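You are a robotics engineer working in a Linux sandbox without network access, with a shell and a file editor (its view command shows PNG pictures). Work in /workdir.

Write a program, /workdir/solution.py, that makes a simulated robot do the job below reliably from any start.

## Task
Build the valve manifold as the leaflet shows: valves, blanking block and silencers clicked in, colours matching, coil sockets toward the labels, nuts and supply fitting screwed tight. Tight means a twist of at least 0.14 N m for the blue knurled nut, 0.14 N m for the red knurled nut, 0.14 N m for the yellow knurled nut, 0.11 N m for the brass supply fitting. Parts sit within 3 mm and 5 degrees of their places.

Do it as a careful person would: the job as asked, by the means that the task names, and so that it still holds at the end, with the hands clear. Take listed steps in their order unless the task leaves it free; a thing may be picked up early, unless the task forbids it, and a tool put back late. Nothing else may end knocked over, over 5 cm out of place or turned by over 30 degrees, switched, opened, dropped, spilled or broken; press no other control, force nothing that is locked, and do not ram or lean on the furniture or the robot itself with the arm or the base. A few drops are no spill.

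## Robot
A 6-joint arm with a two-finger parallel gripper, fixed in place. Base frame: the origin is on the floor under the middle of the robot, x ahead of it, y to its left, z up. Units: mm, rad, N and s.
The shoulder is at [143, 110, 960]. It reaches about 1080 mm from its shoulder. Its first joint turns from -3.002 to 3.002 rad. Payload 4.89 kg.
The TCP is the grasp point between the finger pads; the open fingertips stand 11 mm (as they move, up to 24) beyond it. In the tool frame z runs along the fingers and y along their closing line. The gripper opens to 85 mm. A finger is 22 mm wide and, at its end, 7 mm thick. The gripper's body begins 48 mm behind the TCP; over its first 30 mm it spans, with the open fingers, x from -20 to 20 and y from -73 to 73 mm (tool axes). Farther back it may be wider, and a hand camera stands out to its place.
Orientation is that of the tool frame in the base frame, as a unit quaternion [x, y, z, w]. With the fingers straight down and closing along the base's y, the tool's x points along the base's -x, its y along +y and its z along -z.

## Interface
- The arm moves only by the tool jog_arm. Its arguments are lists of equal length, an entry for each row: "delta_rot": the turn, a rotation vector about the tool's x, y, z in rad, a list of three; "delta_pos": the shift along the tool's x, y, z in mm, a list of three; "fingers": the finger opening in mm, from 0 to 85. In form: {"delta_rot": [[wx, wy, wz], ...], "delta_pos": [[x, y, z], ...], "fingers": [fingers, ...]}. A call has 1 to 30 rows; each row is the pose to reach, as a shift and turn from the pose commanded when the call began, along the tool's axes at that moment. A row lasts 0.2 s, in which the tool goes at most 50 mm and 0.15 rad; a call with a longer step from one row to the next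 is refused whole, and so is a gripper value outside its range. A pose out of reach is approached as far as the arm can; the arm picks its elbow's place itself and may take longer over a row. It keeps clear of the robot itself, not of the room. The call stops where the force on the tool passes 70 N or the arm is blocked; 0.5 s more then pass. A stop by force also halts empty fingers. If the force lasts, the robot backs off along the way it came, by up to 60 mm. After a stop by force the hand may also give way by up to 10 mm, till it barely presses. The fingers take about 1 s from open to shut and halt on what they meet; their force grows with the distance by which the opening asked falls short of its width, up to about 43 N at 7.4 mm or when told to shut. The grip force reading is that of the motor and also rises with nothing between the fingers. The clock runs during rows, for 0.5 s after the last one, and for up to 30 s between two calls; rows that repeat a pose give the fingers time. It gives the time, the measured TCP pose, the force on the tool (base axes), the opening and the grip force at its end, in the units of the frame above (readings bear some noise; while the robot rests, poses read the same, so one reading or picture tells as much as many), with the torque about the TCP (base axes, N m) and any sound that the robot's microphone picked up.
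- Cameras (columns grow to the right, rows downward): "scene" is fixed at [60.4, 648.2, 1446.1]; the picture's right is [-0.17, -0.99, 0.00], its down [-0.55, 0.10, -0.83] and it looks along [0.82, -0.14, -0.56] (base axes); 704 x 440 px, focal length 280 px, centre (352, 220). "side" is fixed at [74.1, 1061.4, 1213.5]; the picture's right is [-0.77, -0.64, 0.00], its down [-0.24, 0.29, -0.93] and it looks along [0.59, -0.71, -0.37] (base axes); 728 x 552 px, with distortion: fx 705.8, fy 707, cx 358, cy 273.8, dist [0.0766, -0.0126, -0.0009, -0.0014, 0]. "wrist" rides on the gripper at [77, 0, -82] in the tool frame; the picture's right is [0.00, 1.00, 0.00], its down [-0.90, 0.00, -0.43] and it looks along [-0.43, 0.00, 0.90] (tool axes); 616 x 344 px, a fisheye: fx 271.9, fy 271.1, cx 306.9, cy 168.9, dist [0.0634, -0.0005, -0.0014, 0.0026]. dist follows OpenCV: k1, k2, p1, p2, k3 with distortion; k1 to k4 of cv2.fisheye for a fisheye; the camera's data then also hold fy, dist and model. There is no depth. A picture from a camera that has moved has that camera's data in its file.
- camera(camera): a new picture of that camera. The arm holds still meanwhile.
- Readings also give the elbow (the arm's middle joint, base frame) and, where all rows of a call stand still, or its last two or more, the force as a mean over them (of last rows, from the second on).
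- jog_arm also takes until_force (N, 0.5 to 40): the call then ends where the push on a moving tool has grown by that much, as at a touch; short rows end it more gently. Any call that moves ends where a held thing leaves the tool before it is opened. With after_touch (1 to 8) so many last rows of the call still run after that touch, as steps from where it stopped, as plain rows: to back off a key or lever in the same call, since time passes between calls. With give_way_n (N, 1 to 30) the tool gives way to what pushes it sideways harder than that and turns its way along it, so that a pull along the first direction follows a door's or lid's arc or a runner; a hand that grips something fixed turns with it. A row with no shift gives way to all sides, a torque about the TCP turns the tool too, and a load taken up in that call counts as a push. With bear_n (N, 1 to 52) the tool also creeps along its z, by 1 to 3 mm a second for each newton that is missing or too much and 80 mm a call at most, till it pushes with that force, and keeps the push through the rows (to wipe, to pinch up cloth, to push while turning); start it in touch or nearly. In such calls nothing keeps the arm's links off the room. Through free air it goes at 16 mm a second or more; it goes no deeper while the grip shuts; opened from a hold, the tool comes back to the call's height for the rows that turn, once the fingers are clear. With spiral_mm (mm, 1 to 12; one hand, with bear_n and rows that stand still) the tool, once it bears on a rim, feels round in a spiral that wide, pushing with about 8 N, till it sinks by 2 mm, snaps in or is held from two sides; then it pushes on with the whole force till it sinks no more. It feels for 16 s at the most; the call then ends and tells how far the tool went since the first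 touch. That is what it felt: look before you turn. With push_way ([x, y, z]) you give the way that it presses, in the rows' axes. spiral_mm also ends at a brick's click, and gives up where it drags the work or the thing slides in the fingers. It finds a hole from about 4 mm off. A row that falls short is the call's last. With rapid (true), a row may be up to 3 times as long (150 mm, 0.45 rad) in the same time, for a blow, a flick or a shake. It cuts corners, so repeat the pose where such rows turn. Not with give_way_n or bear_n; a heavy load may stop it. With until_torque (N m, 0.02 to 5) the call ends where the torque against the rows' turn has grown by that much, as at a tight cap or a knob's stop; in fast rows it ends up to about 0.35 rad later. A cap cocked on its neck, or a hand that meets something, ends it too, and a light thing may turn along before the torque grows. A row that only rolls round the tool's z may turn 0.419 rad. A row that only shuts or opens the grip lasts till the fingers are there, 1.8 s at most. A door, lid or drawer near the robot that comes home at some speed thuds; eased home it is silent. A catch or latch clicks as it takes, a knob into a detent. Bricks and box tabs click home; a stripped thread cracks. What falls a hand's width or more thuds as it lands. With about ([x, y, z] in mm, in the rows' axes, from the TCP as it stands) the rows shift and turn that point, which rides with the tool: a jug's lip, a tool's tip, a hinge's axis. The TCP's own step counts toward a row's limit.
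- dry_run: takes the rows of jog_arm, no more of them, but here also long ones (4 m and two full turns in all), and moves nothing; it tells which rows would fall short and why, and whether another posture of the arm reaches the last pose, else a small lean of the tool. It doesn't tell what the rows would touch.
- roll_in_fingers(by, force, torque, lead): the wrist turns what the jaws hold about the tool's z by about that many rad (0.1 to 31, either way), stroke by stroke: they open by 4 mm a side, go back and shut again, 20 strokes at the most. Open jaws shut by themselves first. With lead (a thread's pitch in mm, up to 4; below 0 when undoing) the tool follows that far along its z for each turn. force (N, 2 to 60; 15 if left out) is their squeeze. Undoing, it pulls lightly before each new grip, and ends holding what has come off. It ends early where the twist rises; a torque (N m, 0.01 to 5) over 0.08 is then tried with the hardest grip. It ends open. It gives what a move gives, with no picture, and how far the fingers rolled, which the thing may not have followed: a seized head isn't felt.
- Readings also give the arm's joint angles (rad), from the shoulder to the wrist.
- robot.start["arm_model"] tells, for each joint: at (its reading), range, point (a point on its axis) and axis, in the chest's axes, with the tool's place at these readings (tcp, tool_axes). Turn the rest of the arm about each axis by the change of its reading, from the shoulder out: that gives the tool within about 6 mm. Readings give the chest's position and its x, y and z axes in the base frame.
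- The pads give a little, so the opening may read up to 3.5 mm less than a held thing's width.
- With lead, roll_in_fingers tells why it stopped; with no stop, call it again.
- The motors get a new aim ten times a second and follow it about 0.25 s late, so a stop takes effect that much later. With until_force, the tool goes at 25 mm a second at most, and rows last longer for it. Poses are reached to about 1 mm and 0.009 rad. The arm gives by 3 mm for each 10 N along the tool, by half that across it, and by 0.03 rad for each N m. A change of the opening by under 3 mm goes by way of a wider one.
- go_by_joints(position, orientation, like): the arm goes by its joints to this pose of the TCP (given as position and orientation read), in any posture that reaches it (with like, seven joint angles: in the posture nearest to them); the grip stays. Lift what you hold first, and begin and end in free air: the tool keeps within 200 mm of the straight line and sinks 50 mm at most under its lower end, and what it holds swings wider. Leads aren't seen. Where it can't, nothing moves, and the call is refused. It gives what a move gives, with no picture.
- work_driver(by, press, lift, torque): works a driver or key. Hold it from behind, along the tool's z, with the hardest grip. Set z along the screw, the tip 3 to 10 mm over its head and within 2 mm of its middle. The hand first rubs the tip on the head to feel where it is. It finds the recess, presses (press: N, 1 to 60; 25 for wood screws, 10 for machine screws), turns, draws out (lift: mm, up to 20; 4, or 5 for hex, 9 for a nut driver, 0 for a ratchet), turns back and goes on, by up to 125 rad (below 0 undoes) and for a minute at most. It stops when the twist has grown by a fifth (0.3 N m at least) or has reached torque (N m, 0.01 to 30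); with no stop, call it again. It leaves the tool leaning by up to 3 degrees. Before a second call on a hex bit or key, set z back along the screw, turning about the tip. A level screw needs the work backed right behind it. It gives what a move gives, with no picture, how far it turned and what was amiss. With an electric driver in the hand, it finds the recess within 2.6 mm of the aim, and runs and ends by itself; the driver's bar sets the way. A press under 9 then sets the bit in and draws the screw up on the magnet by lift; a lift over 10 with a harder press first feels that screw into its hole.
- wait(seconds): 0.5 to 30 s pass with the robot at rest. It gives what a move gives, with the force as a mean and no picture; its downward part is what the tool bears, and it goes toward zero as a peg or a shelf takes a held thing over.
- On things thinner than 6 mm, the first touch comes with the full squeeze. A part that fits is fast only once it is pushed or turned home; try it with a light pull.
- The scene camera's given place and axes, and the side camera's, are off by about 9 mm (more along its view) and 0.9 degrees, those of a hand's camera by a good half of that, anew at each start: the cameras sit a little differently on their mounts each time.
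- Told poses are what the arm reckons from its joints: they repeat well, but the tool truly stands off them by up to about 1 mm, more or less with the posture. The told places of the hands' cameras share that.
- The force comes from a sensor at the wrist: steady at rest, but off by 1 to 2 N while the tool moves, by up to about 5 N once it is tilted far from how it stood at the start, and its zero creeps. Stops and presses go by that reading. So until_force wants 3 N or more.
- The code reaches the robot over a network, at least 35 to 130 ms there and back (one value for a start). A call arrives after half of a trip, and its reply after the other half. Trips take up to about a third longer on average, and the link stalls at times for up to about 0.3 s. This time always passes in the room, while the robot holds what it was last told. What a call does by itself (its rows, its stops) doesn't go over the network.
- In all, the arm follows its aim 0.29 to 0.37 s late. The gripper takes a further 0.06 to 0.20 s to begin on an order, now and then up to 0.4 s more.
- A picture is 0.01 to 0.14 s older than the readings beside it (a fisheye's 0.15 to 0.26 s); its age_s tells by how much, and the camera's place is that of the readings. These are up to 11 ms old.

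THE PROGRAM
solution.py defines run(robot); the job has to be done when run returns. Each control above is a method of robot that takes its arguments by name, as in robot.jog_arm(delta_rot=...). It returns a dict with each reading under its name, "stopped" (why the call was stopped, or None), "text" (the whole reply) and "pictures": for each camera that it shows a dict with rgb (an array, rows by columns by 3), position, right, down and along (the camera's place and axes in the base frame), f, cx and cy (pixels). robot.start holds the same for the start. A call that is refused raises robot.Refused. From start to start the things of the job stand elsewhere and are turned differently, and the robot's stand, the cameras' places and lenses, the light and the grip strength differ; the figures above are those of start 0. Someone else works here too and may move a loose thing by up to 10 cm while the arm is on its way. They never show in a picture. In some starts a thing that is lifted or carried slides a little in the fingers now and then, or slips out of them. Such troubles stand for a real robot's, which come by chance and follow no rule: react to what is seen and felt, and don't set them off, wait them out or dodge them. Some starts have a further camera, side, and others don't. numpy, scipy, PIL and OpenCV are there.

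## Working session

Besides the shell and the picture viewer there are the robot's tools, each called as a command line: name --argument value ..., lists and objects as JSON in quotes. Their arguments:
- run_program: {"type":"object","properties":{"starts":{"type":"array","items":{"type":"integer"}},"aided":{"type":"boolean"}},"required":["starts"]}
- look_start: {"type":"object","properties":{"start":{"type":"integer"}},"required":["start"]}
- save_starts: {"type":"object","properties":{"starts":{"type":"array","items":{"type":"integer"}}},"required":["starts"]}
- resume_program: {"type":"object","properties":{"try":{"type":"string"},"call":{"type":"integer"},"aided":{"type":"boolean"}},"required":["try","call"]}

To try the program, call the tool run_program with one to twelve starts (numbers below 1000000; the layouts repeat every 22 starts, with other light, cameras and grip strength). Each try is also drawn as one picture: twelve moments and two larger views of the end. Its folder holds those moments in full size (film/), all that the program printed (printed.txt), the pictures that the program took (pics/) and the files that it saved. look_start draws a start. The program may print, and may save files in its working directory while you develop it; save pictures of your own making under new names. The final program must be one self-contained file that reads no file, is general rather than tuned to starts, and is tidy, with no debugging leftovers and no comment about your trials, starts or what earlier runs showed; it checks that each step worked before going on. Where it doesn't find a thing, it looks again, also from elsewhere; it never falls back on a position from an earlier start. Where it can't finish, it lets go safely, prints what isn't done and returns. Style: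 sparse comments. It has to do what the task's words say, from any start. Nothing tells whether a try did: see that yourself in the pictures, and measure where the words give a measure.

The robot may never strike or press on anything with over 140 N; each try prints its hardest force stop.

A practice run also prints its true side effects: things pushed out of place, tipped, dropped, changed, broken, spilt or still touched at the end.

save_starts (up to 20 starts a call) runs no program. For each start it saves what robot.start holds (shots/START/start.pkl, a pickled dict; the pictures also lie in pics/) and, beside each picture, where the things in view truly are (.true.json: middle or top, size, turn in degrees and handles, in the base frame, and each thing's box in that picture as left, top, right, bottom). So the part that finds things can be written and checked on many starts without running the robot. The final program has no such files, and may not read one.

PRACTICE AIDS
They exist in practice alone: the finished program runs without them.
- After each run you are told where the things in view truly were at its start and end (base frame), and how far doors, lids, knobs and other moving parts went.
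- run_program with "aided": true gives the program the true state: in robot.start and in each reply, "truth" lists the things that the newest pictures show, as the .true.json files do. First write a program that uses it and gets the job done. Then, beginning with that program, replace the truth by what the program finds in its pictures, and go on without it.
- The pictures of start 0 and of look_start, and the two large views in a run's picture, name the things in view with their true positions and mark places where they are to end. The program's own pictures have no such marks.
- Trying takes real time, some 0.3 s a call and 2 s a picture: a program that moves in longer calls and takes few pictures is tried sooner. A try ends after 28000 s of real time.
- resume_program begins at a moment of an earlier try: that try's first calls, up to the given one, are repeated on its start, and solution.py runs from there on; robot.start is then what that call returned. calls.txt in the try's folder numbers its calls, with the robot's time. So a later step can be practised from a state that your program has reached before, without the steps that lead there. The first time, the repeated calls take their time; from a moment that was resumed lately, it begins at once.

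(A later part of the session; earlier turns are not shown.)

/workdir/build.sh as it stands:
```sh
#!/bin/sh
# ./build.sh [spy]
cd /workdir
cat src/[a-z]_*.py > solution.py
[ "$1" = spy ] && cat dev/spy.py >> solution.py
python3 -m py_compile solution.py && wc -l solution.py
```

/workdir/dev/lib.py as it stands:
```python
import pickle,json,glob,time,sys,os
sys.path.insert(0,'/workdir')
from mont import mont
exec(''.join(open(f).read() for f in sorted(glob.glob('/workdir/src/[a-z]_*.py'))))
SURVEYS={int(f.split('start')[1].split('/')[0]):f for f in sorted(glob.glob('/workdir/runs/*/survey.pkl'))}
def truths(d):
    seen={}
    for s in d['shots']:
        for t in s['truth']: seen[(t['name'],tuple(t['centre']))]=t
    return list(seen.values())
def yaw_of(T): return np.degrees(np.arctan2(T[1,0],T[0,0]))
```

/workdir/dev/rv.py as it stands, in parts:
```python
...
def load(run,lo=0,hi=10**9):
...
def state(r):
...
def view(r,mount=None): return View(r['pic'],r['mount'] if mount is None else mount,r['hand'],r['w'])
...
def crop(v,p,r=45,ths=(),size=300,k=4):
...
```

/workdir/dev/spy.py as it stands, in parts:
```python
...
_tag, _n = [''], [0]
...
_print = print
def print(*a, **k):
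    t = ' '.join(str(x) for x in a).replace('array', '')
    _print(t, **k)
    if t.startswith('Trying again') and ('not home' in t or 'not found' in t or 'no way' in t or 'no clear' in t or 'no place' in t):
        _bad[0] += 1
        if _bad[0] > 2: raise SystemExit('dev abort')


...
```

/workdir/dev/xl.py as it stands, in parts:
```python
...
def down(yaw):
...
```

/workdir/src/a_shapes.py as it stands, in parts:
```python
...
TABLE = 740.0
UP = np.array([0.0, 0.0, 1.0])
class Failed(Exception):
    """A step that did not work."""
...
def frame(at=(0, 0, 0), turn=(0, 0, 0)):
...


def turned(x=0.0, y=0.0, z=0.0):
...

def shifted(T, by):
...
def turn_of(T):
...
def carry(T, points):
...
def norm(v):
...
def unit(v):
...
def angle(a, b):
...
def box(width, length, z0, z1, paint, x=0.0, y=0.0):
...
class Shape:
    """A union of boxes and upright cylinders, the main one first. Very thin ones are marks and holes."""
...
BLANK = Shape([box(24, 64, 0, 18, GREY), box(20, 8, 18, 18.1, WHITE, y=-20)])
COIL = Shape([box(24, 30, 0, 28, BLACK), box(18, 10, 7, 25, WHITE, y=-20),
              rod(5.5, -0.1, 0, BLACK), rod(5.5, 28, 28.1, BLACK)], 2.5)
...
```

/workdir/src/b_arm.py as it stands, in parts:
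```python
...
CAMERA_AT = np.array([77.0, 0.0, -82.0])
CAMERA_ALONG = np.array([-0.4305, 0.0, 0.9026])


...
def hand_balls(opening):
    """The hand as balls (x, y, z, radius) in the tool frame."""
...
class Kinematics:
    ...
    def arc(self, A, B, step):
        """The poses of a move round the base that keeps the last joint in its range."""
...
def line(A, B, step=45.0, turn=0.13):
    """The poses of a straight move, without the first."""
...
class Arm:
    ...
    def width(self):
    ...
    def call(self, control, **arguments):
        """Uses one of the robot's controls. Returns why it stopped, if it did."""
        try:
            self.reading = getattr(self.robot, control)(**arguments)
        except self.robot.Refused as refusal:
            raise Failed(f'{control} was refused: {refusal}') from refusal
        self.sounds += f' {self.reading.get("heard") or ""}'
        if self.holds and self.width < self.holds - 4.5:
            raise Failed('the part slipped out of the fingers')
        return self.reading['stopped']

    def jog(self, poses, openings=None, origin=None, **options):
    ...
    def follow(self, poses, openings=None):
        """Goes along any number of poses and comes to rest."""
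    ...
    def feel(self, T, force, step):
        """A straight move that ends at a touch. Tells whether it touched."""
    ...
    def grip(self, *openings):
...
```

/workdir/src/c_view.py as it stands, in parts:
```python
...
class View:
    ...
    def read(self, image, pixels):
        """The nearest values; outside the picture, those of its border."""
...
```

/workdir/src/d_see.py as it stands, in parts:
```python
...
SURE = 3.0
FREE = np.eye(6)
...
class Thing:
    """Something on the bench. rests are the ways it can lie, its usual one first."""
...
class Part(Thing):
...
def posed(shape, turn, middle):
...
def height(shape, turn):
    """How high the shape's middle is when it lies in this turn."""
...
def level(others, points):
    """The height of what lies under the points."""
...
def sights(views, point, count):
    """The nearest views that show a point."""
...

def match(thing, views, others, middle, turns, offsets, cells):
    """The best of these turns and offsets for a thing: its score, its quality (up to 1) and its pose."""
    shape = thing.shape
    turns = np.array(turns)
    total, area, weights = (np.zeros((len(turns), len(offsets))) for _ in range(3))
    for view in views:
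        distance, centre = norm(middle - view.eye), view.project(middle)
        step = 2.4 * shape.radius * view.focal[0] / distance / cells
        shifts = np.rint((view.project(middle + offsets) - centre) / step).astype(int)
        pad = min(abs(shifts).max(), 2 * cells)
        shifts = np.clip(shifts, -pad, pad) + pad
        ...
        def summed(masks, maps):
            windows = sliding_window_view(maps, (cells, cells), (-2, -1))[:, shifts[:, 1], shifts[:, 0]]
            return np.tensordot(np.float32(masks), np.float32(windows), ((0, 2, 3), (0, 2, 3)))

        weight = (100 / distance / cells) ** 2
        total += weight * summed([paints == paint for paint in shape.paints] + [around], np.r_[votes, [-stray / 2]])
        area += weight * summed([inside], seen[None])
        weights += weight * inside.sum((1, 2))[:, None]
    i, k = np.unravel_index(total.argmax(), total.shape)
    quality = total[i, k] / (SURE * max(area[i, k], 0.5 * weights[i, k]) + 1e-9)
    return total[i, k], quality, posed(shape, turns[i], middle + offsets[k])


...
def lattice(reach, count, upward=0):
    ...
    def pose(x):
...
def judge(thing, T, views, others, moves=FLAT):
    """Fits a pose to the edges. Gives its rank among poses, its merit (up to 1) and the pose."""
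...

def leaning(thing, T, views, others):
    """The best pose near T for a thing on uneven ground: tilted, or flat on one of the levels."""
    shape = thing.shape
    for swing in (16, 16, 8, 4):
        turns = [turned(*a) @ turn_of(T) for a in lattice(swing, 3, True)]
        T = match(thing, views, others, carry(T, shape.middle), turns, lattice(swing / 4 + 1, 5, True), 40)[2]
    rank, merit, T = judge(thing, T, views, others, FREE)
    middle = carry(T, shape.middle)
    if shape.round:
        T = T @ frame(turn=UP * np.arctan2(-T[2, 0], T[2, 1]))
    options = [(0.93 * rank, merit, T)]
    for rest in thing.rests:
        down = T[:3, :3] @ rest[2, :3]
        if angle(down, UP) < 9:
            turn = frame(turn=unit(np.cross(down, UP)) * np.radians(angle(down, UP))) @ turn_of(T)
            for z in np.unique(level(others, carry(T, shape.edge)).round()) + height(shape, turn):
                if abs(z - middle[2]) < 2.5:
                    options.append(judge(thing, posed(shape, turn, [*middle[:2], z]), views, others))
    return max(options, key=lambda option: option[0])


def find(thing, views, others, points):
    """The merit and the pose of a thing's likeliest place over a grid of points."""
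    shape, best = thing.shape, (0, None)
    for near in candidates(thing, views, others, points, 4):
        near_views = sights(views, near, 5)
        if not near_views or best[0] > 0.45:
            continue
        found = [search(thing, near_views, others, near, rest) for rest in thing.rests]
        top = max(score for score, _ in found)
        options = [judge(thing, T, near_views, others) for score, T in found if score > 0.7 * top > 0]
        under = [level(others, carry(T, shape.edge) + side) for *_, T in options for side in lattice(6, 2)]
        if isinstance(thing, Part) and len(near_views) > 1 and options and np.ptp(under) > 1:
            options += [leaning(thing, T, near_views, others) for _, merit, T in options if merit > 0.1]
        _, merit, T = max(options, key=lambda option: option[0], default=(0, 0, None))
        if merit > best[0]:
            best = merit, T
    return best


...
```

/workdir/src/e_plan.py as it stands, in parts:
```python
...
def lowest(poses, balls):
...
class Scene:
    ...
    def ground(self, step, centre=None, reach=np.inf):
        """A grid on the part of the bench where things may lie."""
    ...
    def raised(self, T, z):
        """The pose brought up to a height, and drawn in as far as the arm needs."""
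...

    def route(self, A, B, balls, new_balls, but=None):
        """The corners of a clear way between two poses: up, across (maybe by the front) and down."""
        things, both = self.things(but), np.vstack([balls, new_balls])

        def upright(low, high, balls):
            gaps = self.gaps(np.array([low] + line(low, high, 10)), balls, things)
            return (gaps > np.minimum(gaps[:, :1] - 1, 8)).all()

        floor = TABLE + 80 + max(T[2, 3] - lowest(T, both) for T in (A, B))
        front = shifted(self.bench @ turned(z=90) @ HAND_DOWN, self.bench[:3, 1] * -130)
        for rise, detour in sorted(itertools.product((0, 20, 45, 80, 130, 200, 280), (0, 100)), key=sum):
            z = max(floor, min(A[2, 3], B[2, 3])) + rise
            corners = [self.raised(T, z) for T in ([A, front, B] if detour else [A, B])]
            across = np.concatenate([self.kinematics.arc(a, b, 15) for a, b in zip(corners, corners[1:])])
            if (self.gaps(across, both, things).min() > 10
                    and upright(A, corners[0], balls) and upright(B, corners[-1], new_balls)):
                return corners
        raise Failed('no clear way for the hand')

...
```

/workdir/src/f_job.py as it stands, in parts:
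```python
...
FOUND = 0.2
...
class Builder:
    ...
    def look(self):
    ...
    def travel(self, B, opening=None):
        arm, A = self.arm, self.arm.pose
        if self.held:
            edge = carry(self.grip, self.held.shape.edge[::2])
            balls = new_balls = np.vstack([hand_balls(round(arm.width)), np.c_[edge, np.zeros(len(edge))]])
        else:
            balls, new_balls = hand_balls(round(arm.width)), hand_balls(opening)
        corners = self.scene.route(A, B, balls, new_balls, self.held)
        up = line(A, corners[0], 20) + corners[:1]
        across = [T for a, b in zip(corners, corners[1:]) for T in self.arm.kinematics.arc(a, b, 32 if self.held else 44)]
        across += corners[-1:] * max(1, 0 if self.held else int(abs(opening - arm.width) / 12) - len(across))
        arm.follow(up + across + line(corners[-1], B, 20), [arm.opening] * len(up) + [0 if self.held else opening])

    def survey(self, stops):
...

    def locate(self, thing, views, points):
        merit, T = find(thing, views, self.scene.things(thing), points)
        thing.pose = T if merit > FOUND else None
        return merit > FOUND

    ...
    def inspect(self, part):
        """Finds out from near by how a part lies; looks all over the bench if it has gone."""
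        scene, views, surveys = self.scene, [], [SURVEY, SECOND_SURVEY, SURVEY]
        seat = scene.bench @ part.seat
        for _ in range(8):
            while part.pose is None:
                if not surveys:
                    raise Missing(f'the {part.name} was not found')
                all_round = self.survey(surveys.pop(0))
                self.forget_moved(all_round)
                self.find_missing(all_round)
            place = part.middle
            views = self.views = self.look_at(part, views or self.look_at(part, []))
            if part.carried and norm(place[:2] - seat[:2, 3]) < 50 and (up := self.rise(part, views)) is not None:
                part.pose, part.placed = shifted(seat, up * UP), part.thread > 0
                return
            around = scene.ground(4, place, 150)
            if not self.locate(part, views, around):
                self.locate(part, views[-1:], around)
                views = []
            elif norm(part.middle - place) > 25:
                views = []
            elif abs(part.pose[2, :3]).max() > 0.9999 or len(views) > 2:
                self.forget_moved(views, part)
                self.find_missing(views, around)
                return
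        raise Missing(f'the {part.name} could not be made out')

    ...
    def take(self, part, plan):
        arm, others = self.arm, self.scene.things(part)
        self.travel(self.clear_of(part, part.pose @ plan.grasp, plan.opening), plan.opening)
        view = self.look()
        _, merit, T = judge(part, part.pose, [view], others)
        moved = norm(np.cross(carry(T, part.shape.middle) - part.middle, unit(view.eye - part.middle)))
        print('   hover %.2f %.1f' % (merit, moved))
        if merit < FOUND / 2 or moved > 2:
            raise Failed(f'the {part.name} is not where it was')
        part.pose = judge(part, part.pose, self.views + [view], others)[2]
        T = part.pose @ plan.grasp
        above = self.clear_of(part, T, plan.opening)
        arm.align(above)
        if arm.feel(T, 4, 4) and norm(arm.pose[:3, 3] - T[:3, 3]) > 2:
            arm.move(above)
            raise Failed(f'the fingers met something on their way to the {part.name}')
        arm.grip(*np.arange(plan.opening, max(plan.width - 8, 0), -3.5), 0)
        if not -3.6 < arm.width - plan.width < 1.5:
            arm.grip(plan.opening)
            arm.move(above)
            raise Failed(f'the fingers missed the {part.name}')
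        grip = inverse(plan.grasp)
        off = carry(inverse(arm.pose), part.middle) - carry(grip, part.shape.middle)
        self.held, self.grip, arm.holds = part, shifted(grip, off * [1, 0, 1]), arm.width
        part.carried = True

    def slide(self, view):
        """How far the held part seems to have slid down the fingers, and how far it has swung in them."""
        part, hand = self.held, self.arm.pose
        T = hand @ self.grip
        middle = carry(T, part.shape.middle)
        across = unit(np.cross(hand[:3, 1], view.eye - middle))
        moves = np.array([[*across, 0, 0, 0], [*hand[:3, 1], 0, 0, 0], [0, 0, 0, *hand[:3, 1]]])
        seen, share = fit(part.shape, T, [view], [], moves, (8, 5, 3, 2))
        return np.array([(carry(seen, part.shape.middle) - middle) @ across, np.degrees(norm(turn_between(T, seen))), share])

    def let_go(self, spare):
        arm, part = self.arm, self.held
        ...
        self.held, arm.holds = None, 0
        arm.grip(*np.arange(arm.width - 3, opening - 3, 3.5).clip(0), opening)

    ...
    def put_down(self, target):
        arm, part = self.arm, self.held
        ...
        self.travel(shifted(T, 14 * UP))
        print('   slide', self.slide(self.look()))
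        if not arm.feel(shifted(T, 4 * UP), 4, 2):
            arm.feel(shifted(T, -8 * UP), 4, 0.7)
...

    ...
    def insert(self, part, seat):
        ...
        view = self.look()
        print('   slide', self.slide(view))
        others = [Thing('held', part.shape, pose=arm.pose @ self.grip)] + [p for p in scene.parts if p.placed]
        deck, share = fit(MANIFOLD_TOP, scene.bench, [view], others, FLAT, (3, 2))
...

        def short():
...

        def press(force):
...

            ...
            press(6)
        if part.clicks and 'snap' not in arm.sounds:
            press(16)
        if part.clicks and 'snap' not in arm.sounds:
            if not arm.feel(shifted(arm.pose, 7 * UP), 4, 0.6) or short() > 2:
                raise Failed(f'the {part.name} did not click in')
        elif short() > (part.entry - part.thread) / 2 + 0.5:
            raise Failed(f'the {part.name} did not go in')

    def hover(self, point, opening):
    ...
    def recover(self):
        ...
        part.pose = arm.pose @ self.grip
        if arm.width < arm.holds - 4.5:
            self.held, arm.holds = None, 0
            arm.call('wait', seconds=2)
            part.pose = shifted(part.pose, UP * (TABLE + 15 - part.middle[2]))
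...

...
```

```bash
cd /workdir && python3 - <<'E'
def edit(p, pairs):
    s=open(p).read()
    for a,b in pairs:
        assert s.count(a)==1,(p,a,s.count(a))
        s=s.replace(a,b)
    open(p,'w').write(s)
edit('src/b_arm.py',[
('''        if self.holds and self.width < self.holds - 4.5:
            raise Failed('the part slipped out of the fingers')
        return self.reading['stopped']
''','''        stopped = self.reading['stopped']
        if self.holds and (self.width < self.holds - SQUEEZE / 2 or 'left the tool' in (stopped or '')):
            self.holds = 0
            raise Failed('the part slipped out of the fingers')
        return stopped
'''),
('''CAMERA_ALONG = np.array([-0.4305, 0.0, 0.9026])
''','''# How far the grip is shut beyond a part's width. A harder grip would shoot a slipping part away.
SQUEEZE = 3.5
'''),
])
s=open('src/f_job.py').read()
a=s.index('    def slide(self, view)'); b=s.index('    def let_go')
s=s[:a]+s[b:]; open('src/f_job.py','w').write(s)
edit('src/f_job.py',[
('''        arm.grip(*np.arange(plan.opening, max(plan.width - 8, 0), -3.5), 0)
        if not -3.6 < arm.width - plan.width < 1.5:''','''        arm.grip(*np.arange(plan.width - SQUEEZE, plan.opening - 3, 3.5)[::-1])
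        if abs(arm.width - plan.width) > SQUEEZE / 2:'''),
('''        arm.grip(*np.arange(arm.width - 3, opening - 3, 3.5).clip(0), opening)''','''        arm.grip(*np.arange(arm.width + 0.5, opening - 3, 3.5), opening)'''),
('''        print('   slide', self.slide(self.look()))
''',''),
('''        print('   slide', self.slide(view))
''',''),
('''        if part.clicks and 'snap' not in arm.sounds:
            press(16)
        if part.clicks and 'snap' not in arm.sounds:
            if not arm.feel(shifted(arm.pose, 7 * UP), 4, 0.6) or short() > 2:
                raise Failed(f'the {part.name} did not click in')
        elif short() > (part.entry - part.thread) / 2 + 0.5:
            raise Failed(f'the {part.name} did not go in')
''','''        if not part.clicks and short() > (part.entry - part.thread) / 2 + 0.5:
            raise Failed(f'the {part.name} did not go in')
        if part.clicks and 'snap' not in arm.sounds:
            press(16)
            if 'snap' not in arm.sounds and (not arm.feel(shifted(arm.pose, 7 * UP), 4, 0.6) or short() > 2):
                raise Failed(f'the {part.name} did not click in')
'''),
('''        if arm.width < arm.holds - 4.5:
            self.held, arm.holds = None, 0
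''','''        if not arm.holds:
            self.held = None
'''),
('''        up = line(A, corners[0], 20) + corners[:1]
        across = [T for a, b in zip(corners, corners[1:]) for T in self.arm.kinematics.arc(a, b, 32 if self.held else 44)]
        across += corners[-1:] * max(1, 0 if self.held else int(abs(opening - arm.width) / 12) - len(across))
        arm.follow(up + across + line(corners[-1], B, 20), [arm.opening] * len(up) + [0 if self.held else opening])
''','''        up = line(A, corners[0], step / 2.2) + corners[:1]
        across = [T for a, b in zip(corners, corners[1:]) for T in arm.kinematics.arc(a, b, step)]
        across += corners[-1:] * max(1, int(abs(opening - arm.opening) / 12) - len(across))
        arm.follow(up + across + line(corners[-1], B, step / 2.2), [arm.opening] * len(up) + [opening])
'''),
('''            balls = new_balls = np.vstack([hand_balls(round(arm.width)), np.c_[edge, np.zeros(len(edge))]])
        else:
            balls, new_balls = hand_balls(round(arm.width)), hand_balls(opening)
''','''            balls = new_balls = np.vstack([hand_balls(round(arm.width)), np.c_[edge, np.zeros(len(edge))]])
            opening, step = arm.opening, 24
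        else:
            balls, new_balls, step = hand_balls(round(arm.width)), hand_balls(opening), 44
'''),
('''    def locate(self, thing, views, points):
        merit, T = find(thing, views, self.scene.things(thing), points)
''','''    def locate(self, thing, views, points, closely=False):
        others = self.scene.things(thing)
        merit, T = find(thing, views, others, points)
        if isinstance(thing, Part) and len(views) > 1 and FOUND / 2 < merit < (1 if closely else 1.5 * FOUND):
            _, merit, T = tumbled(thing, T, sights(views, carry(T, thing.shape.middle), 4), others)
'''),
('''            if not self.locate(part, views, around):''','''            if not self.locate(part, views, around, closely=True):'''),
])
edit('src/e_plan.py',[
('''        floor = TABLE + 80 + max(T[2, 3] - lowest(T, both) for T in (A, B))
''','''        floor = TABLE + (30 if held else 80) + max(T[2, 3] - lowest(T, both) for T in (A, B))
        floor = max(floor, min(A[2, 3], B[2, 3]))
'''),
('''        for rise, detour in sorted(itertools.product((0, 20, 45, 80, 130, 200, 280), (0, 100)), key=sum):
            z = max(floor, min(A[2, 3], B[2, 3])) + rise
            corners = [self.raised(T, z) for T in ([A, front, B] if detour else [A, B])]
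''','''        rises = itertools.combinations_with_replacement((0, 20, 45, 80, 130, 200, 280), 2)
        ways = [(first, last, detour) for first, last in rises for detour in (0, 200) if held or first == last]
        for first, last, detour in sorted(ways, key=sum):
            corners = [self.raised(T, floor + first) for T in ([A, front] if detour else [A])]
            corners.append(self.raised(B, floor + last))
'''),
('''    def route(self, A, B, balls, new_balls, but=None):
        """The corners of a clear way between two poses: up, across (maybe by the front) and down."""
        things, both = self.things(but),''','''    def route(self, A, B, balls, new_balls, held):
        """The corners of a clear way between two poses: up, across (maybe by the front) and down.

        A held part is kept low, so that it would not fall far.
        """
        things, both = self.things(held),'''),
])
edit('src/d_see.py',[
('''def match(thing, views, others, middle, turns, offsets, cells):
    """The best of these turns and offsets for a thing: its score, its quality (up to 1) and its pose."""
''','''def scores(thing, views, others, middle, turns, offsets, cells):
    """How well a thing's colours fit the views, by turn and offset: scores and qualities (up to 1)."""
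'''),
('''    i, k = np.unravel_index(total.argmax(), total.shape)
    quality = total[i, k] / (SURE * max(area[i, k], 0.5 * weights[i, k]) + 1e-9)
    return total[i, k], quality, posed(shape, turns[i], middle + offsets[k])
''','''    return total, total / (SURE * np.maximum(area, weights / 2) + 1e-9)


def match(thing, views, others, middle, turns, offsets, cells):
    """The best of these turns and offsets for a thing: its score, its quality and its pose."""
    total, quality = scores(thing, views, others, middle, turns, offsets, cells)
    i, k = np.unravel_index(total.argmax(), total.shape)
    return total[i, k], quality[i, k], posed(thing.shape, turns[i], middle + offsets[k])
'''),
('''def find(thing, views''','''def tumbled(part, T, views, others):
    """The best pose for a part found at T, of that one and of any other way in which it could be turned."""
    shape, middle = part.shape, carry(T, part.shape.middle)
    turns = np.array([turned(z=137.5 * k) @ turned(y=np.degrees(np.arccos(z))) @ turned(z=spin)
                      for k, z in enumerate(np.linspace(-1, 1, 60)) for spin in range(0, 1 if shape.round else 360, 30)])
    offsets = lattice(0.3 * shape.radius, 7, True)
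    total = scores(part, views, others, middle, turns, offsets, 24)[0]
    options = [judge(part, T, views, others)]
    for _ in range(4):
        i, k = np.unravel_index(total.argmax(), total.shape)
        options.append(leaning(part, posed(shape, turns[i], middle + offsets[k]), views, others))
        apart = angle(turns[:, :3, :3].swapaxes(1, 2), turns[i, :3, :3].T)
        total[apart[:, 2 * shape.round:].max(1) < 45] = -np.inf
    return max(options, key=lambda option: option[0])


def find(thing, views'''),
])
E
grep -n "CAMERA_ALONG" src/*.py dev/*.py | head; ./build.sh
cat > dev/t24.py <<'E'
# regression of close inspection against truth: t24.py RUN [-fp]
exec(open('/workdir/dev/rv.py').read())
KEY={'fitting':'supply','valve':'air valve','blanking':'blanking','silencer':'silencer','coil':'solenoid','nut':'knurled'}
def key(part):
    w=part.name.split(); k='solenoid' if w[0]=='coil' else 'blanking' if w[0]=='blanking' else KEY[w[-1]]
    return w[0]+' '+k if k in('air valve','knurled') else k
def tilt_of(T): return angle(T[:3,2],UP)
for run in [a for a in sys.argv[1:] if a[0]!='-']:
  R=load(run)
  for i,r in enumerate(R):
    if r['tag']=='inspect' and (i+1==len(R) or R[i+1]['tag']!='inspect') and R[i-1]['tag']=='inspect':
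        S,P=state(r); part=next(p for p,d in zip(S.parts,r['done']) if not d)
        if part.pose is None: continue
        views=[view(R[k]) for k in (i-1,i)]
        B=Builder.__new__(Builder); B.scene=S; place=part.middle; oth=S.things(part)
        c=[t for t in r['truth'] if key(part) in t['name']]
        if not c: continue
        t=min(c,key=lambda t:norm(t['centre']-place))
        pts=S.ground(4,place,150)
        if '-fp' in sys.argv:
            # hide the real part behind a known box
            S.fixtures.append(Thing('x',Shape([box(*[2.2*part.shape.radius]*2,0,2*part.shape.radius,MIXED)],50),pose=frame([*t['centre'][:2],TABLE]))); oth=S.things(part)
        m0,T0=find(part,views,oth,pts); t0=time.time()
        if T0 is None or m0<0.1: print(run,i,part.name,'none %.2f'%m0) if '-fp' not in sys.argv else 0; continue
        _,m1,T1=tumbled(part,T0,views,oth); mid=(part.shape.low+part.shape.high)/2
        e=[norm(carry(T,mid)-t['centre']) for T in (T0,T1)]
        sym=(lambda a:min(a,180-a)) if 'nut' in part.name else (lambda a:a)
        bad=max(e)>2.5 or max(abs(sym(tilt_of(T))-sym(t['tilt'])) for T in(T0,T1))>0.5
        if bad or '-v' in sys.argv: print(run,i,part.name,'true tilt',t['tilt'],'| %.2f err %.1f tilt %.0f | %.2f err %.1f tilt %.0f  cpu %.1f'%(m0,e[0],tilt_of(T0),m1,e[1],tilt_of(T1),time.time()-t0),flush=True)
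E
export OMP_NUM_THREADS=1 OPENBLAS_NUM_THREADS=1; (python3 dev/t24.py 024_start19 024_start2 024_start6 > /tmp/o1 2>&1 &  python3 dev/t24.py 024_start11 024_start10 024_start15 > /tmp/o2 2>&1; wait); cat /tmp/o1 /tmp/o2
```

```text
1618 solution.py
024_start19 77 red nut true tilt 47 | 0.45 err 1.0 tilt 44 | 0.46 err 1.0 tilt 44  cpu 0.6
024_start19 84 red nut true tilt 47 | 0.48 err 1.0 tilt 45 | 0.48 err 1.0 tilt 135  cpu 0.6
024_start2 13 supply fitting true tilt 90 | 0.41 err 0.7 tilt 90 | 0.45 err 0.6 tilt 87  cpu 0.7
024_start2 17 supply fitting true tilt 90 | 0.26 err 0.9 tilt 90 | 0.33 err 0.9 tilt 92  cpu 0.7
024_start2 62 coil for the red valve true tilt 0 | 0.40 err 1.1 tilt 0 | 0.44 err 1.1 tilt 2  cpu 0.8
024_start2 84 red nut true tilt 0 | 0.31 err 0.6 tilt 0 | 0.40 err 1.5 tilt 36  cpu 0.5
024_start6 21 supply fitting none 0.00
024_start11 29 red valve true tilt 87 | 0.41 err 1.7 tilt 90 | 0.50 err 1.9 tilt 86  cpu 1.1
024_start11 70 coil for the blue valve true tilt 48 | 0.21 err 7.1 tilt 180 | 0.51 err 1.3 tilt 46  cpu 0.7
024_start11 83 coil for the red valve true tilt 0 | 0.53 err 1.2 tilt 0 | 0.58 err 1.2 tilt 1  cpu 0.9
024_start11 101 blue nut true tilt 0 | 0.50 err 1.4 tilt 0 | 0.59 err 1.3 tilt 2  cpu 0.5
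024_start11 107 red nut true tilt 0 | 0.47 err 1.7 tilt 0 | 0.56 err 1.5 tilt 4  cpu 0.6
024_start11 112 yellow nut true tilt 0 | 0.51 err 1.5 tilt 0 | 0.56 err 1.3 tilt 3  cpu 0.5
024_start10 70 coil for the red valve true tilt 0 | 0.45 err 1.4 tilt 0 | 0.49 err 1.6 tilt 2  cpu 0.8
024_start10 89 red nut true tilt 0 | 0.36 err 0.4 tilt 0 | 0.44 err 2.6 tilt 34  cpu 0.5
024_start15 13 supply fitting true tilt 0 | 0.38 err 1.6 tilt 0 | 0.42 err 1.6 tilt 2  cpu 0.7
024_start15 38 rear silencer true tilt 91 | 0.60 err 1.8 tilt 90 | 0.61 err 1.8 tilt 90  cpu 0.9
024_start15 42 rear silencer true tilt 91 | 0.57 err 1.9 tilt 90 | 0.57 err 1.9 tilt 90  cpu 0.8
024_start15 67 blue nut true tilt 0 | 0.47 err 0.8 tilt 0 | 0.55 err 1.1 tilt 7  cpu 0.5
```

```bash
cd /workdir && cat > dev/ed.py <<'E'
def edit(p, pairs):
    p='/workdir/'+p; s=open(p).read()
    for a,b in pairs:
        assert s.count(a)==1,(p,a,s.count(a))
        s=s.replace(a,b)
    open(p,'w').write(s)
def between(p, a, b, new):
    p='/workdir/'+p; s=open(p).read(); i=s.index(a); j=s.index(b,i)
    open(p,'w').write(s[:i]+new+s[j:])
E
python3 - <<'E'
exec(open('/workdir/dev/ed.py').read())
between('src/d_see.py','def leaning(','def tumbled(','''def is_uneven(shape, T, others):
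    return np.ptp([level(others, carry(T, shape.edge) + side) for side in lattice(4, 2)]) > 1


def is_balanced(shape, T):
    """Whether a shape would stay as it is on level ground."""
    points = carry(T, shape.edge)
    foot = cv2.convexHull(np.float32(points[points[:, 2] < points[:, 2].min() + 2, :2]))
    return cv2.pointPolygonTest(foot, tuple(carry(T, shape.middle)[:2]), True) > -2


def leaning(thing, T, views, others):
    """The best pose near T for a thing that may be tilted, or else flat on one of the levels."""
    shape = thing.shape
    for swing in (16, 16, 8, 4):
        turns = [turned(*a) @ turn_of(T) for a in lattice(swing, 3, True)]
        T = match(thing, views, others, carry(T, shape.middle), turns, lattice(swing / 4 + 1, 5, True), 40)[2]
    rank, merit, T = judge(thing, T, views, others, FREE)
    middle, options = carry(T, shape.middle), []
    if shape.round:
        T = T @ frame(turn=UP * np.arctan2(-T[2, 0], T[2, 1]))
    for rest in thing.rests:
        down = T[:3, :3] @ rest[2, :3]
        if angle(down, UP) < 9:
            turn = frame(turn=unit(np.cross(down, UP)) * np.radians(angle(down, UP))) @ turn_of(T)
            for z in np.unique(level(others, carry(T, shape.edge)).round()) + height(shape, turn):
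                if abs(z - middle[2]) < 2.5:
                    options.append(judge(thing, posed(shape, turn, [*middle[:2], z]), views, others))
    possible = is_uneven(shape, T, others) or (not options and is_balanced(shape, T))
    return max(options + [(0.85 * rank * possible, merit, T)], key=lambda option: option[0])


''')
edit('src/d_see.py',[('''        under = [level(others, carry(T, shape.edge) + side) for *_, T in options for side in lattice(6, 2)]
        if isinstance(thing, Part) and len(near_views) > 1 and options and np.ptp(under) > 1:
''','''        if isinstance(thing, Part) and len(near_views) > 1 and any(is_uneven(shape, T, others) for *_, T in options):
''')])
E
export OMP_NUM_THREADS=1 OPENBLAS_NUM_THREADS=1; (python3 dev/t24.py 024_start19 024_start2 024_start6 > /tmp/o1 2>&1 &  python3 dev/t24.py 024_start11 024_start10 024_start15 > /tmp/o2 2>&1; wait); cat /tmp/o1 /tmp/o2; echo FP;  (python3 dev/t24.py -fp 024_start19 024_start2 024_start6 > /tmp/o1 2>&1 &  python3 dev/t24.py -fp 024_start11 024_start10 024_start15 > /tmp/o2 2>&1; wait); cat /tmp/o1 /tmp/o2
```

```text
024_start19 77 red nut true tilt 47 | 0.45 err 1.0 tilt 44 | 0.46 err 1.0 tilt 44  cpu 0.6
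024_start19 84 red nut true tilt 47 | 0.48 err 1.0 tilt 45 | 0.48 err 1.0 tilt 135  cpu 0.6
024_start6 21 supply fitting none 0.00
024_start11 29 red valve true tilt 87 | 0.41 err 1.7 tilt 90 | 0.50 err 1.9 tilt 86  cpu 1.0
024_start11 70 coil for the blue valve true tilt 48 | 0.21 err 7.1 tilt 180 | 0.21 err 7.3 tilt 180  cpu 0.8
024_start11 107 red nut true tilt 0 | 0.47 err 1.7 tilt 0 | 0.56 err 1.5 tilt 4  cpu 0.6
024_start15 38 rear silencer true tilt 91 | 0.60 err 1.8 tilt 90 | 0.61 err 1.8 tilt 90  cpu 0.9
024_start15 42 rear silencer true tilt 91 | 0.57 err 1.9 tilt 90 | 0.57 err 1.9 tilt 90  cpu 0.7
FP
024_start2 62 coil for the red valve true tilt 0 | 0.10 err 44.8 tilt 90 | 0.09 err 43.0 tilt 10  cpu 0.6
024_start10 50 blanking block true tilt 0 | 0.17 err 174.1 tilt 93 | 0.19 err 174.6 tilt 93  cpu 0.7
```

```bash
cd /workdir && cat > dev/t25.py <<'E'
exec(open('/workdir/dev/rv.py').read())
R=load('024_start11',66,72)
S,P=state(R[70]); part=P['coil for the blue valve']; oth=S.things(part); views=[view(R[i]) for i in (69,70,71)]
is_balanced=lambda *a:True
m,T=find(part,views,oth,S.ground(4,part.middle,150)); _,m,T=tumbled(part,T,views,oth); part.pose=T
print(m,T.round(2)); p=carry(T,part.shape.edge); o=np.argsort(p[:,2])[:30]; print(np.c_[part.shape.edge[o],p[o,2]].round(1)[::3])
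ims=[crop(v,part.middle,40,th,size=320) for th in ([],[part]) for v in views]
cv2.imwrite('/tmp/a.png',np.vstack([np.hstack(ims[k:k+3]) for k in (0,3)]))
E
python3 dev/t25.py
```

```text
0.507858845008806 [[  -1.     -0.03    0.03  245.9 ]
 [   0.04   -0.69    0.72 -809.41]
 [  -0.      0.72    0.69  754.4 ]
 [   0.      0.      0.      1.  ]]
[[  7.7 -25.    7.  741.2]
 [  0.  -25.    7.  741.2]
 [ -7.7 -25.    7.  741.2]
 [  9.  -23.8   7.  742.1]
 [  8.4 -15.    0.  743.6]
 [  1.2 -15.    0.  743.6]
 [ -6.  -15.    0.  743.6]
 [  9.  -25.   10.9 743.9]
 [ -9.  -21.2   7.  743.9]
 [ 12.  -13.8   0.  744.5]]
```

View /tmp/a.png

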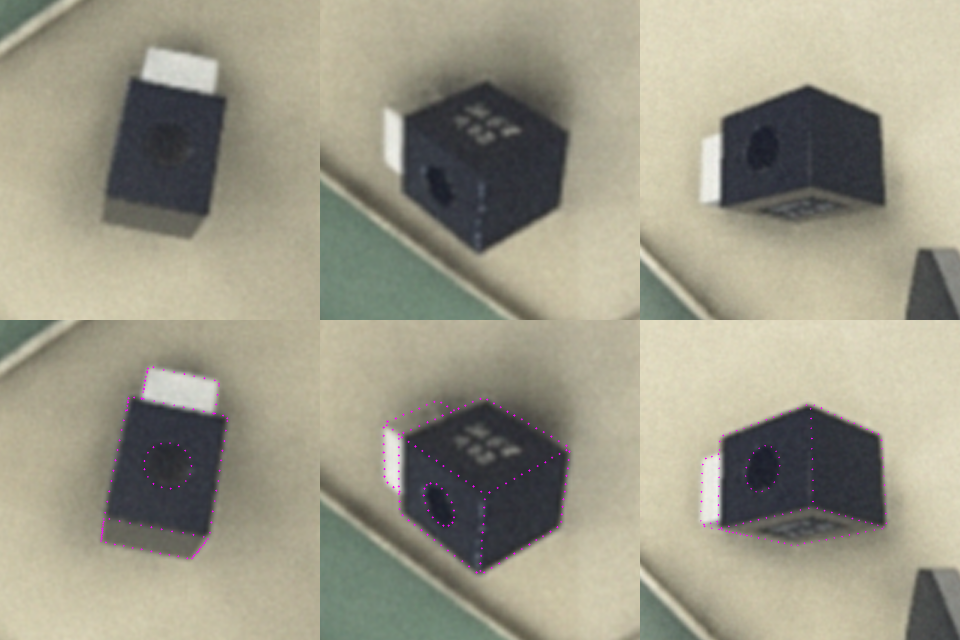

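```bash
cd /workdir && cat > dev/t26.py <<'E'
exec(open('/workdir/dev/rv.py').read())
ims=[]
for run,idx in (('024_start11',(73,74,75,77,78)),('024_start15',(-1,-2,-3))):
  R=load(run)
  for i in idx:
    S,P=state(R[i] if i<0 else R[75 if i<76 else 79]); part=P['coil for the blue valve' if i>0 else 'coil for the yellow valve']
    ims.append(crop(view(R[i]),part.middle,30,[part],size=320,k=6))
cv2.imwrite('/tmp/a.png',np.vstack([np.hstack(ims[k:k+4]) for k in (0,4)]))
E
python3 dev/t26.py
```

```text
(no output)
```

View /tmp/a.png

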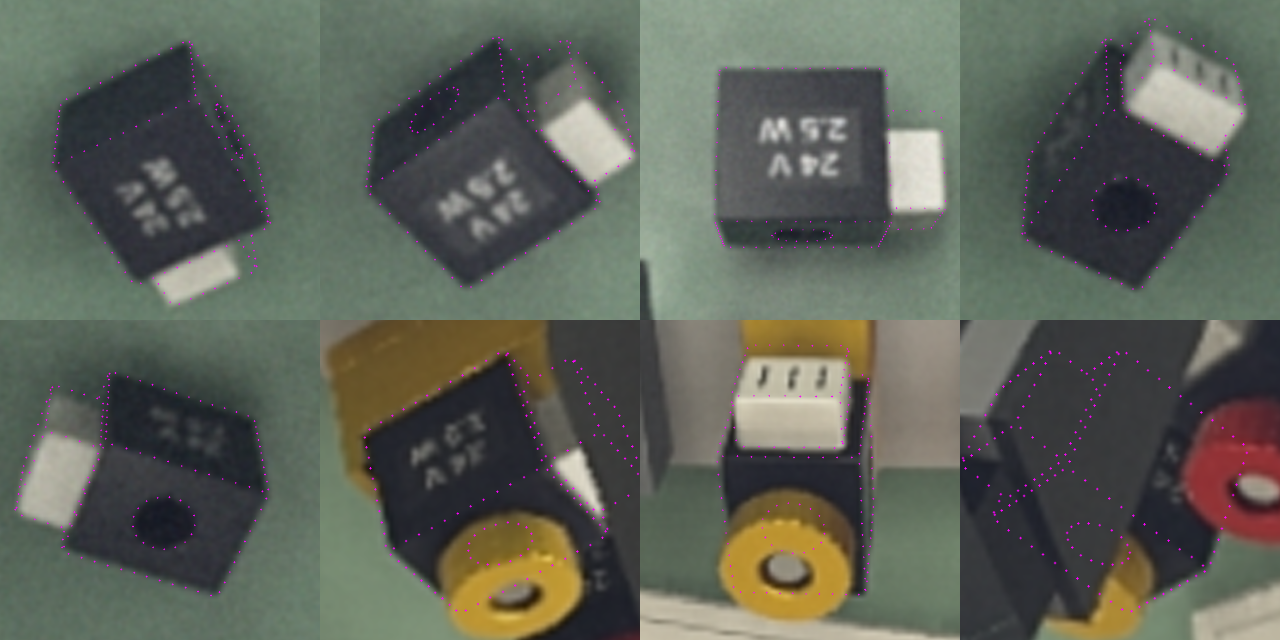

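```bash
cd /workdir && sed -i 's/box(18, 10, 7, 25, WHITE, y=-20)/box(18, 10, 11, 25, WHITE, y=-20)/' src/a_shapes.py && export OMP_NUM_THREADS=1 OPENBLAS_NUM_THREADS=1; (python3 dev/t24.py 024_start19 024_start2 024_start6 > /tmp/o1 2>&1 &  python3 dev/t24.py 024_start11 024_start10 024_start15 > /tmp/o2 2>&1; wait); cat /tmp/o1 /tmp/o2; cat dev/t15.py; (python3 dev/t15.py 0 1 3 4 6 10 11 -f > /tmp/o1 2>&1 &  python3 dev/t15.py 13 15 16 18 19 20 -f > /tmp/o2 2>&1; wait); cat /tmp/o1 /tmp/o2 | cut -c1-200
```

```text
024_start19 77 red nut true tilt 47 | 0.45 err 1.0 tilt 44 | 0.46 err 1.0 tilt 44  cpu 0.6
024_start19 84 red nut true tilt 47 | 0.48 err 1.0 tilt 45 | 0.48 err 1.0 tilt 135  cpu 0.6
024_start6 21 supply fitting none 0.00
024_start11 29 red valve true tilt 87 | 0.41 err 1.7 tilt 90 | 0.50 err 1.9 tilt 86  cpu 0.9
024_start11 70 coil for the blue valve true tilt 48 | 0.25 err 7.1 tilt 180 | 0.51 err 1.3 tilt 46  cpu 0.7
024_start11 107 red nut true tilt 0 | 0.47 err 1.7 tilt 0 | 0.56 err 1.5 tilt 4  cpu 0.6
024_start15 38 rear silencer true tilt 91 | 0.60 err 1.8 tilt 90 | 0.61 err 1.8 tilt 90  cpu 0.9
024_start15 42 rear silencer true tilt 91 | 0.57 err 1.9 tilt 90 | 0.57 err 1.9 tilt 90  cpu 0.7
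# offline: get_bearings on recorded survey (cached in /tmp unless -f), then plans for all parts incl. restaging
exec(open('dev/lib.py').read())
exec(open('dev/spy.py').read().replace("Builder.look = Builder.look, _look","Builder.look = Builder.look, Builder.look"))
import io,contextlib
class R: pass
def setup(s,fresh=False):
    d=pickle.load(open(SURVEYS[s],'rb')); r=R(); r.start=d['start']; _LOG['truth']=truths(d)
    B=Builder(r); B.survey=lambda stops:[View(x['pic'],hand=x['hand']) for x in d['shots']]
    S=B.scene; f=f'/tmp/scene{s}.pkl'
    if fresh or not os.path.exists(f):
        B.get_bearings()
        pickle.dump((B.mount,S.bench,[(t.name,t.shape.solids and [(r,c,h,p) for r,c,h,p in t.shape.solids],t.pose) for t in S.fixtures],[p.pose for p in S.parts]),open(f,'wb'))
    else:
        B.mount,S.bench,fx,ps=pickle.load(open(f,'rb'))
        S.fixtures=[Thing(n,Shape(so,50),pose=T) for n,so,T in fx]
        for p,T in zip(S.parts,ps): p.pose=T
    return B,S,d
def step(B,S,p,depth=0):
    pl=S.plan_fitting(p) if not depth else None
    fit=pl is not None
    pl=pl or S.plan_move(p)
    if pl.blockers:
        step(B,S,pl.blockers[0],depth+1); return False
    A=S.viewpoint(p.middle,[],p); H=B.clear_of(p,p.pose@pl.grasp,pl.opening)
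    S.route(A,H,hand_balls(85),hand_balls(pl.opening))
    S.route(p.pose@pl.grasp,shifted(pl.target@pl.grasp,UP*(p.entry+14 if fit else 14)),hand_balls(pl.width),hand_balls(pl.width),p)
    p.pose=pl.target
    return fit
if __name__=='__main__':
  for s in [int(a) for a in sys.argv[1:] if a.isdigit()]:
    print('==',s); B,S,d=setup(s,'-f' in sys.argv)
    for p in S.parts:
        if p.pose is None: print('MISSING',p.name); continue
        o=io.StringIO(); odd=False
        with contextlib.redirect_stdout(o):
            txt=_pose(p); print(p.name,txt)
            if 'TRUE' in txt and max(abs(float(x)) for x in txt.split("TRUE-est [")[-1].split("]")[0].split())>2.6: odd=True
            try:
                for n in range(5):
                    if step(B,S,p): break
                    odd=True
            except Failed as e: print('FAILED',e); odd=True
        if odd or '-v' in sys.argv: print(''.join(l+'\n' for l in o.getvalue().replace('array','').splitlines() if 'fit None' not in l and not (l.startswith('   fit') and '[])' in l and '-v' not in sys.argv)),end='')
        p.pose=S.bench@p.seat; p.placed=True
== 0
missing [] cpu 21.0
Traceback (most recent call last):
  File "/workdir/dev/t15.py", line 40, in <module>
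    if step(B,S,p): break
       ~~~~^^^^^^^
  File "/workdir/dev/t15.py", line 25, in step
    S.route(A,H,hand_balls(85),hand_balls(pl.opening))
    ~~~~~~~^^^^^^^^^^^^^^^^^^^^^^^^^^^^^^^^^^^^^^^^^^^
TypeError: Scene.route() missing 1 required positional argument: 'held'
== 13
missing [] cpu 24.0
Traceback (most recent call last):
  File "/workdir/dev/t15.py", line 40, in <module>
    if step(B,S,p): break
       ~~~~^^^^^^^
  File "/workdir/dev/t15.py", line 25, in step
    S.route(A,H,hand_balls(85),hand_balls(pl.opening))
    ~~~~~~~^^^^^^^^^^^^^^^^^^^^^^^^^^^^^^^^^^^^^^^^^^^
TypeError: Scene.route() missing 1 required positional argument: 'held'
```

```bash
cd /workdir && sed -i 's/hand_balls(85),hand_balls(pl.opening))/hand_balls(85),hand_balls(pl.opening),None)/' dev/t15.py; export OMP_NUM_THREADS=1 OPENBLAS_NUM_THREADS=1; (python3 dev/t15.py 0 1 3 4 6 10 11 -f > /tmp/o1 2>&1 &  python3 dev/t15.py 13 15 16 18 19 20 -f > /tmp/o2 2>&1; wait); cat /tmp/o1 /tmp/o2 | grep -v "^   move" | cut -c1-150; ./build.sh spy
```

```text
== 0
missing [] cpu 21.4
blue valve [773.2 331.6 756. ] yaw -49.6 tilt 5.2 TRUE-est [-0.9 -0.8  0.1] yaw -49.0 tilt 6
red valve [637.1 763.3 753. ] yaw -14.8 tilt 0.0 TRUE-est [-0.1 -1.3  0. ] yaw -15.0 tilt 0
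== 1
missing [] cpu 20.0
blanking block [718.2 687.9 753. ] yaw -106.3 tilt 0.0 TRUE-est [0.8 0.1 0. ] yaw -106.0 tilt 0
== 3
missing [] cpu 23.2
yellow valve [768.6 259.6 756.5] yaw -132.3 tilt 5.7 TRUE-est [ 0.5  0.5 -0.4] yaw -132.0 tilt 6
== 4
missing [] cpu 21.0
coil for the blue valve [963.5 248.2 754. ] yaw -20.3 tilt 0.0 TRUE-est [ 1.2  0.5 -0. ] yaw -20.0 tilt 0
== 6
missing [] cpu 28.3
blue valve [876.  546.8 753. ] yaw -165.9 tilt 0.0 TRUE-est [ 0.   0.2 -0. ] yaw -166.0 tilt 0
red valve [811.5 725.9 753. ] yaw -90.3 tilt 0.0 TRUE-est [-0.5  1.1  0. ] yaw -90.0 tilt 0
yellow valve [878.9 462.8 753. ] yaw 151.2 tilt 0.0 TRUE-est [-0.9  0.2  0. ] yaw 151.0 tilt 0
coil for the blue valve [729.4 143.2 756.6] yaw 98.7 tilt 12.8 TRUE-est [-1.2  0.1  0.3] yaw 99.0 tilt 11
coil for the yellow valve [808.  113.8 752. ] yaw 51.0 tilt 90.0 TRUE-est [-3.7  4.2  5. ] yaw -3.0 tilt 20
== 10
missing [] cpu 24.1
blue valve [662.8 426.2 752. ] yaw -34.5 tilt 90.0 TRUE-est [-1.2  0.5 -0. ] yaw 157.0 tilt 90
yellow valve [668.7 774.3 753. ] yaw -34.8 tilt 0.0 TRUE-est [-0.7  0.7 -0. ] yaw -35.0 tilt 0
== 11
missing [] cpu 22.8
red valve [ 590.1 -576.1  752. ] yaw -62.1 tilt 90.0 TRUE-est [-0.  -1.1 -0. ] yaw -59.0 tilt 90
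coil for the red valve [ 195.9 -979.1  754.1] yaw -75.6 tilt 0.0 TRUE-est [-0.1 -0.6 -0.1] yaw -76.0 tilt 0
coil for the yellow valve [ 156.2 -926.9  754.1] yaw -128.2 tilt 0.0 TRUE-est [-0.3 -1.2 -0.1] yaw -128.0 tilt 0
== 13
missing [] cpu 25.2
yellow valve [764.6 141.  755.1] yaw 168.4 tilt 14.9 TRUE-est [-0.3 -1.2  0.5] yaw 168.0 tilt 16
coil for the blue valve [763.7 216.8 756.6] yaw -118.1 tilt 17.0 TRUE-est [ 0.7 -1.2  0.3] yaw -118.0 tilt 17
coil for the yellow valve [886.3 -46.6 754. ] yaw -114.2 tilt 0.0 TRUE-est [ 0.3 -1.4 -0. ] yaw -114.0 tilt 0
== 15
missing [] cpu 20.3
rear silencer [775.7 317.2 747.9] yaw 81.5 tilt 90.0 TRUE-est [-1.  -1.3  0.1] yaw -105.0 tilt 91
== 16
missing [] cpu 21.2
red valve [910.4 230.2 756.7] yaw -28.1 tilt 7.2 TRUE-est [ 1.2  0.1 -0.5] yaw -28.0 tilt 9
coil for the red valve [ 986.3 -201.5  754. ] yaw 116.4 tilt 0.0 TRUE-est [ 1.3  0.3 -0. ] yaw 116.0 tilt 0
== 18
missing [] cpu 24.6
supply fitting [ 731.2 -213.7  751. ] yaw 73.6 tilt 90.0 TRUE-est [ 0.3 -0.7 -0. ] yaw 70.0 tilt 90
red valve [1056.4  -77.7  753. ] yaw -119.2 tilt 0.0 TRUE-est [-0.4 -1.3  0. ] yaw -119.0 tilt 0
== 19
missing [] cpu 22.3
red valve [1021.7   -9.3  753. ] yaw -94.0 tilt 0.0 TRUE-est [-1.7  1.3  0. ] yaw -94.0 tilt 0
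red nut [ 770.1 -291.7  749.9] yaw 43.7 tilt 48.7 TRUE-est [-0.1  0.7  0.1] yaw 160.0 tilt 47
== 20
missing [] cpu 22.9
1733 solution.py
```

```bash
cd /workdir && python3 - <<'E'
exec(open('/workdir/dev/ed.py').read())
edit('dev/spy.py',[("    _print(t, **k)\n","    with open('log.txt', 'a') as f: _print(t, file=f)\n    if t.startswith(('Trying', 'Stopped', 'Not done', 'The manifold', 'A view')): _print('v%d' % _n[0], t)\n")])
E
./build.sh spy; rm -rf runs/024*/pics
```

```text
1734 solution.py
```

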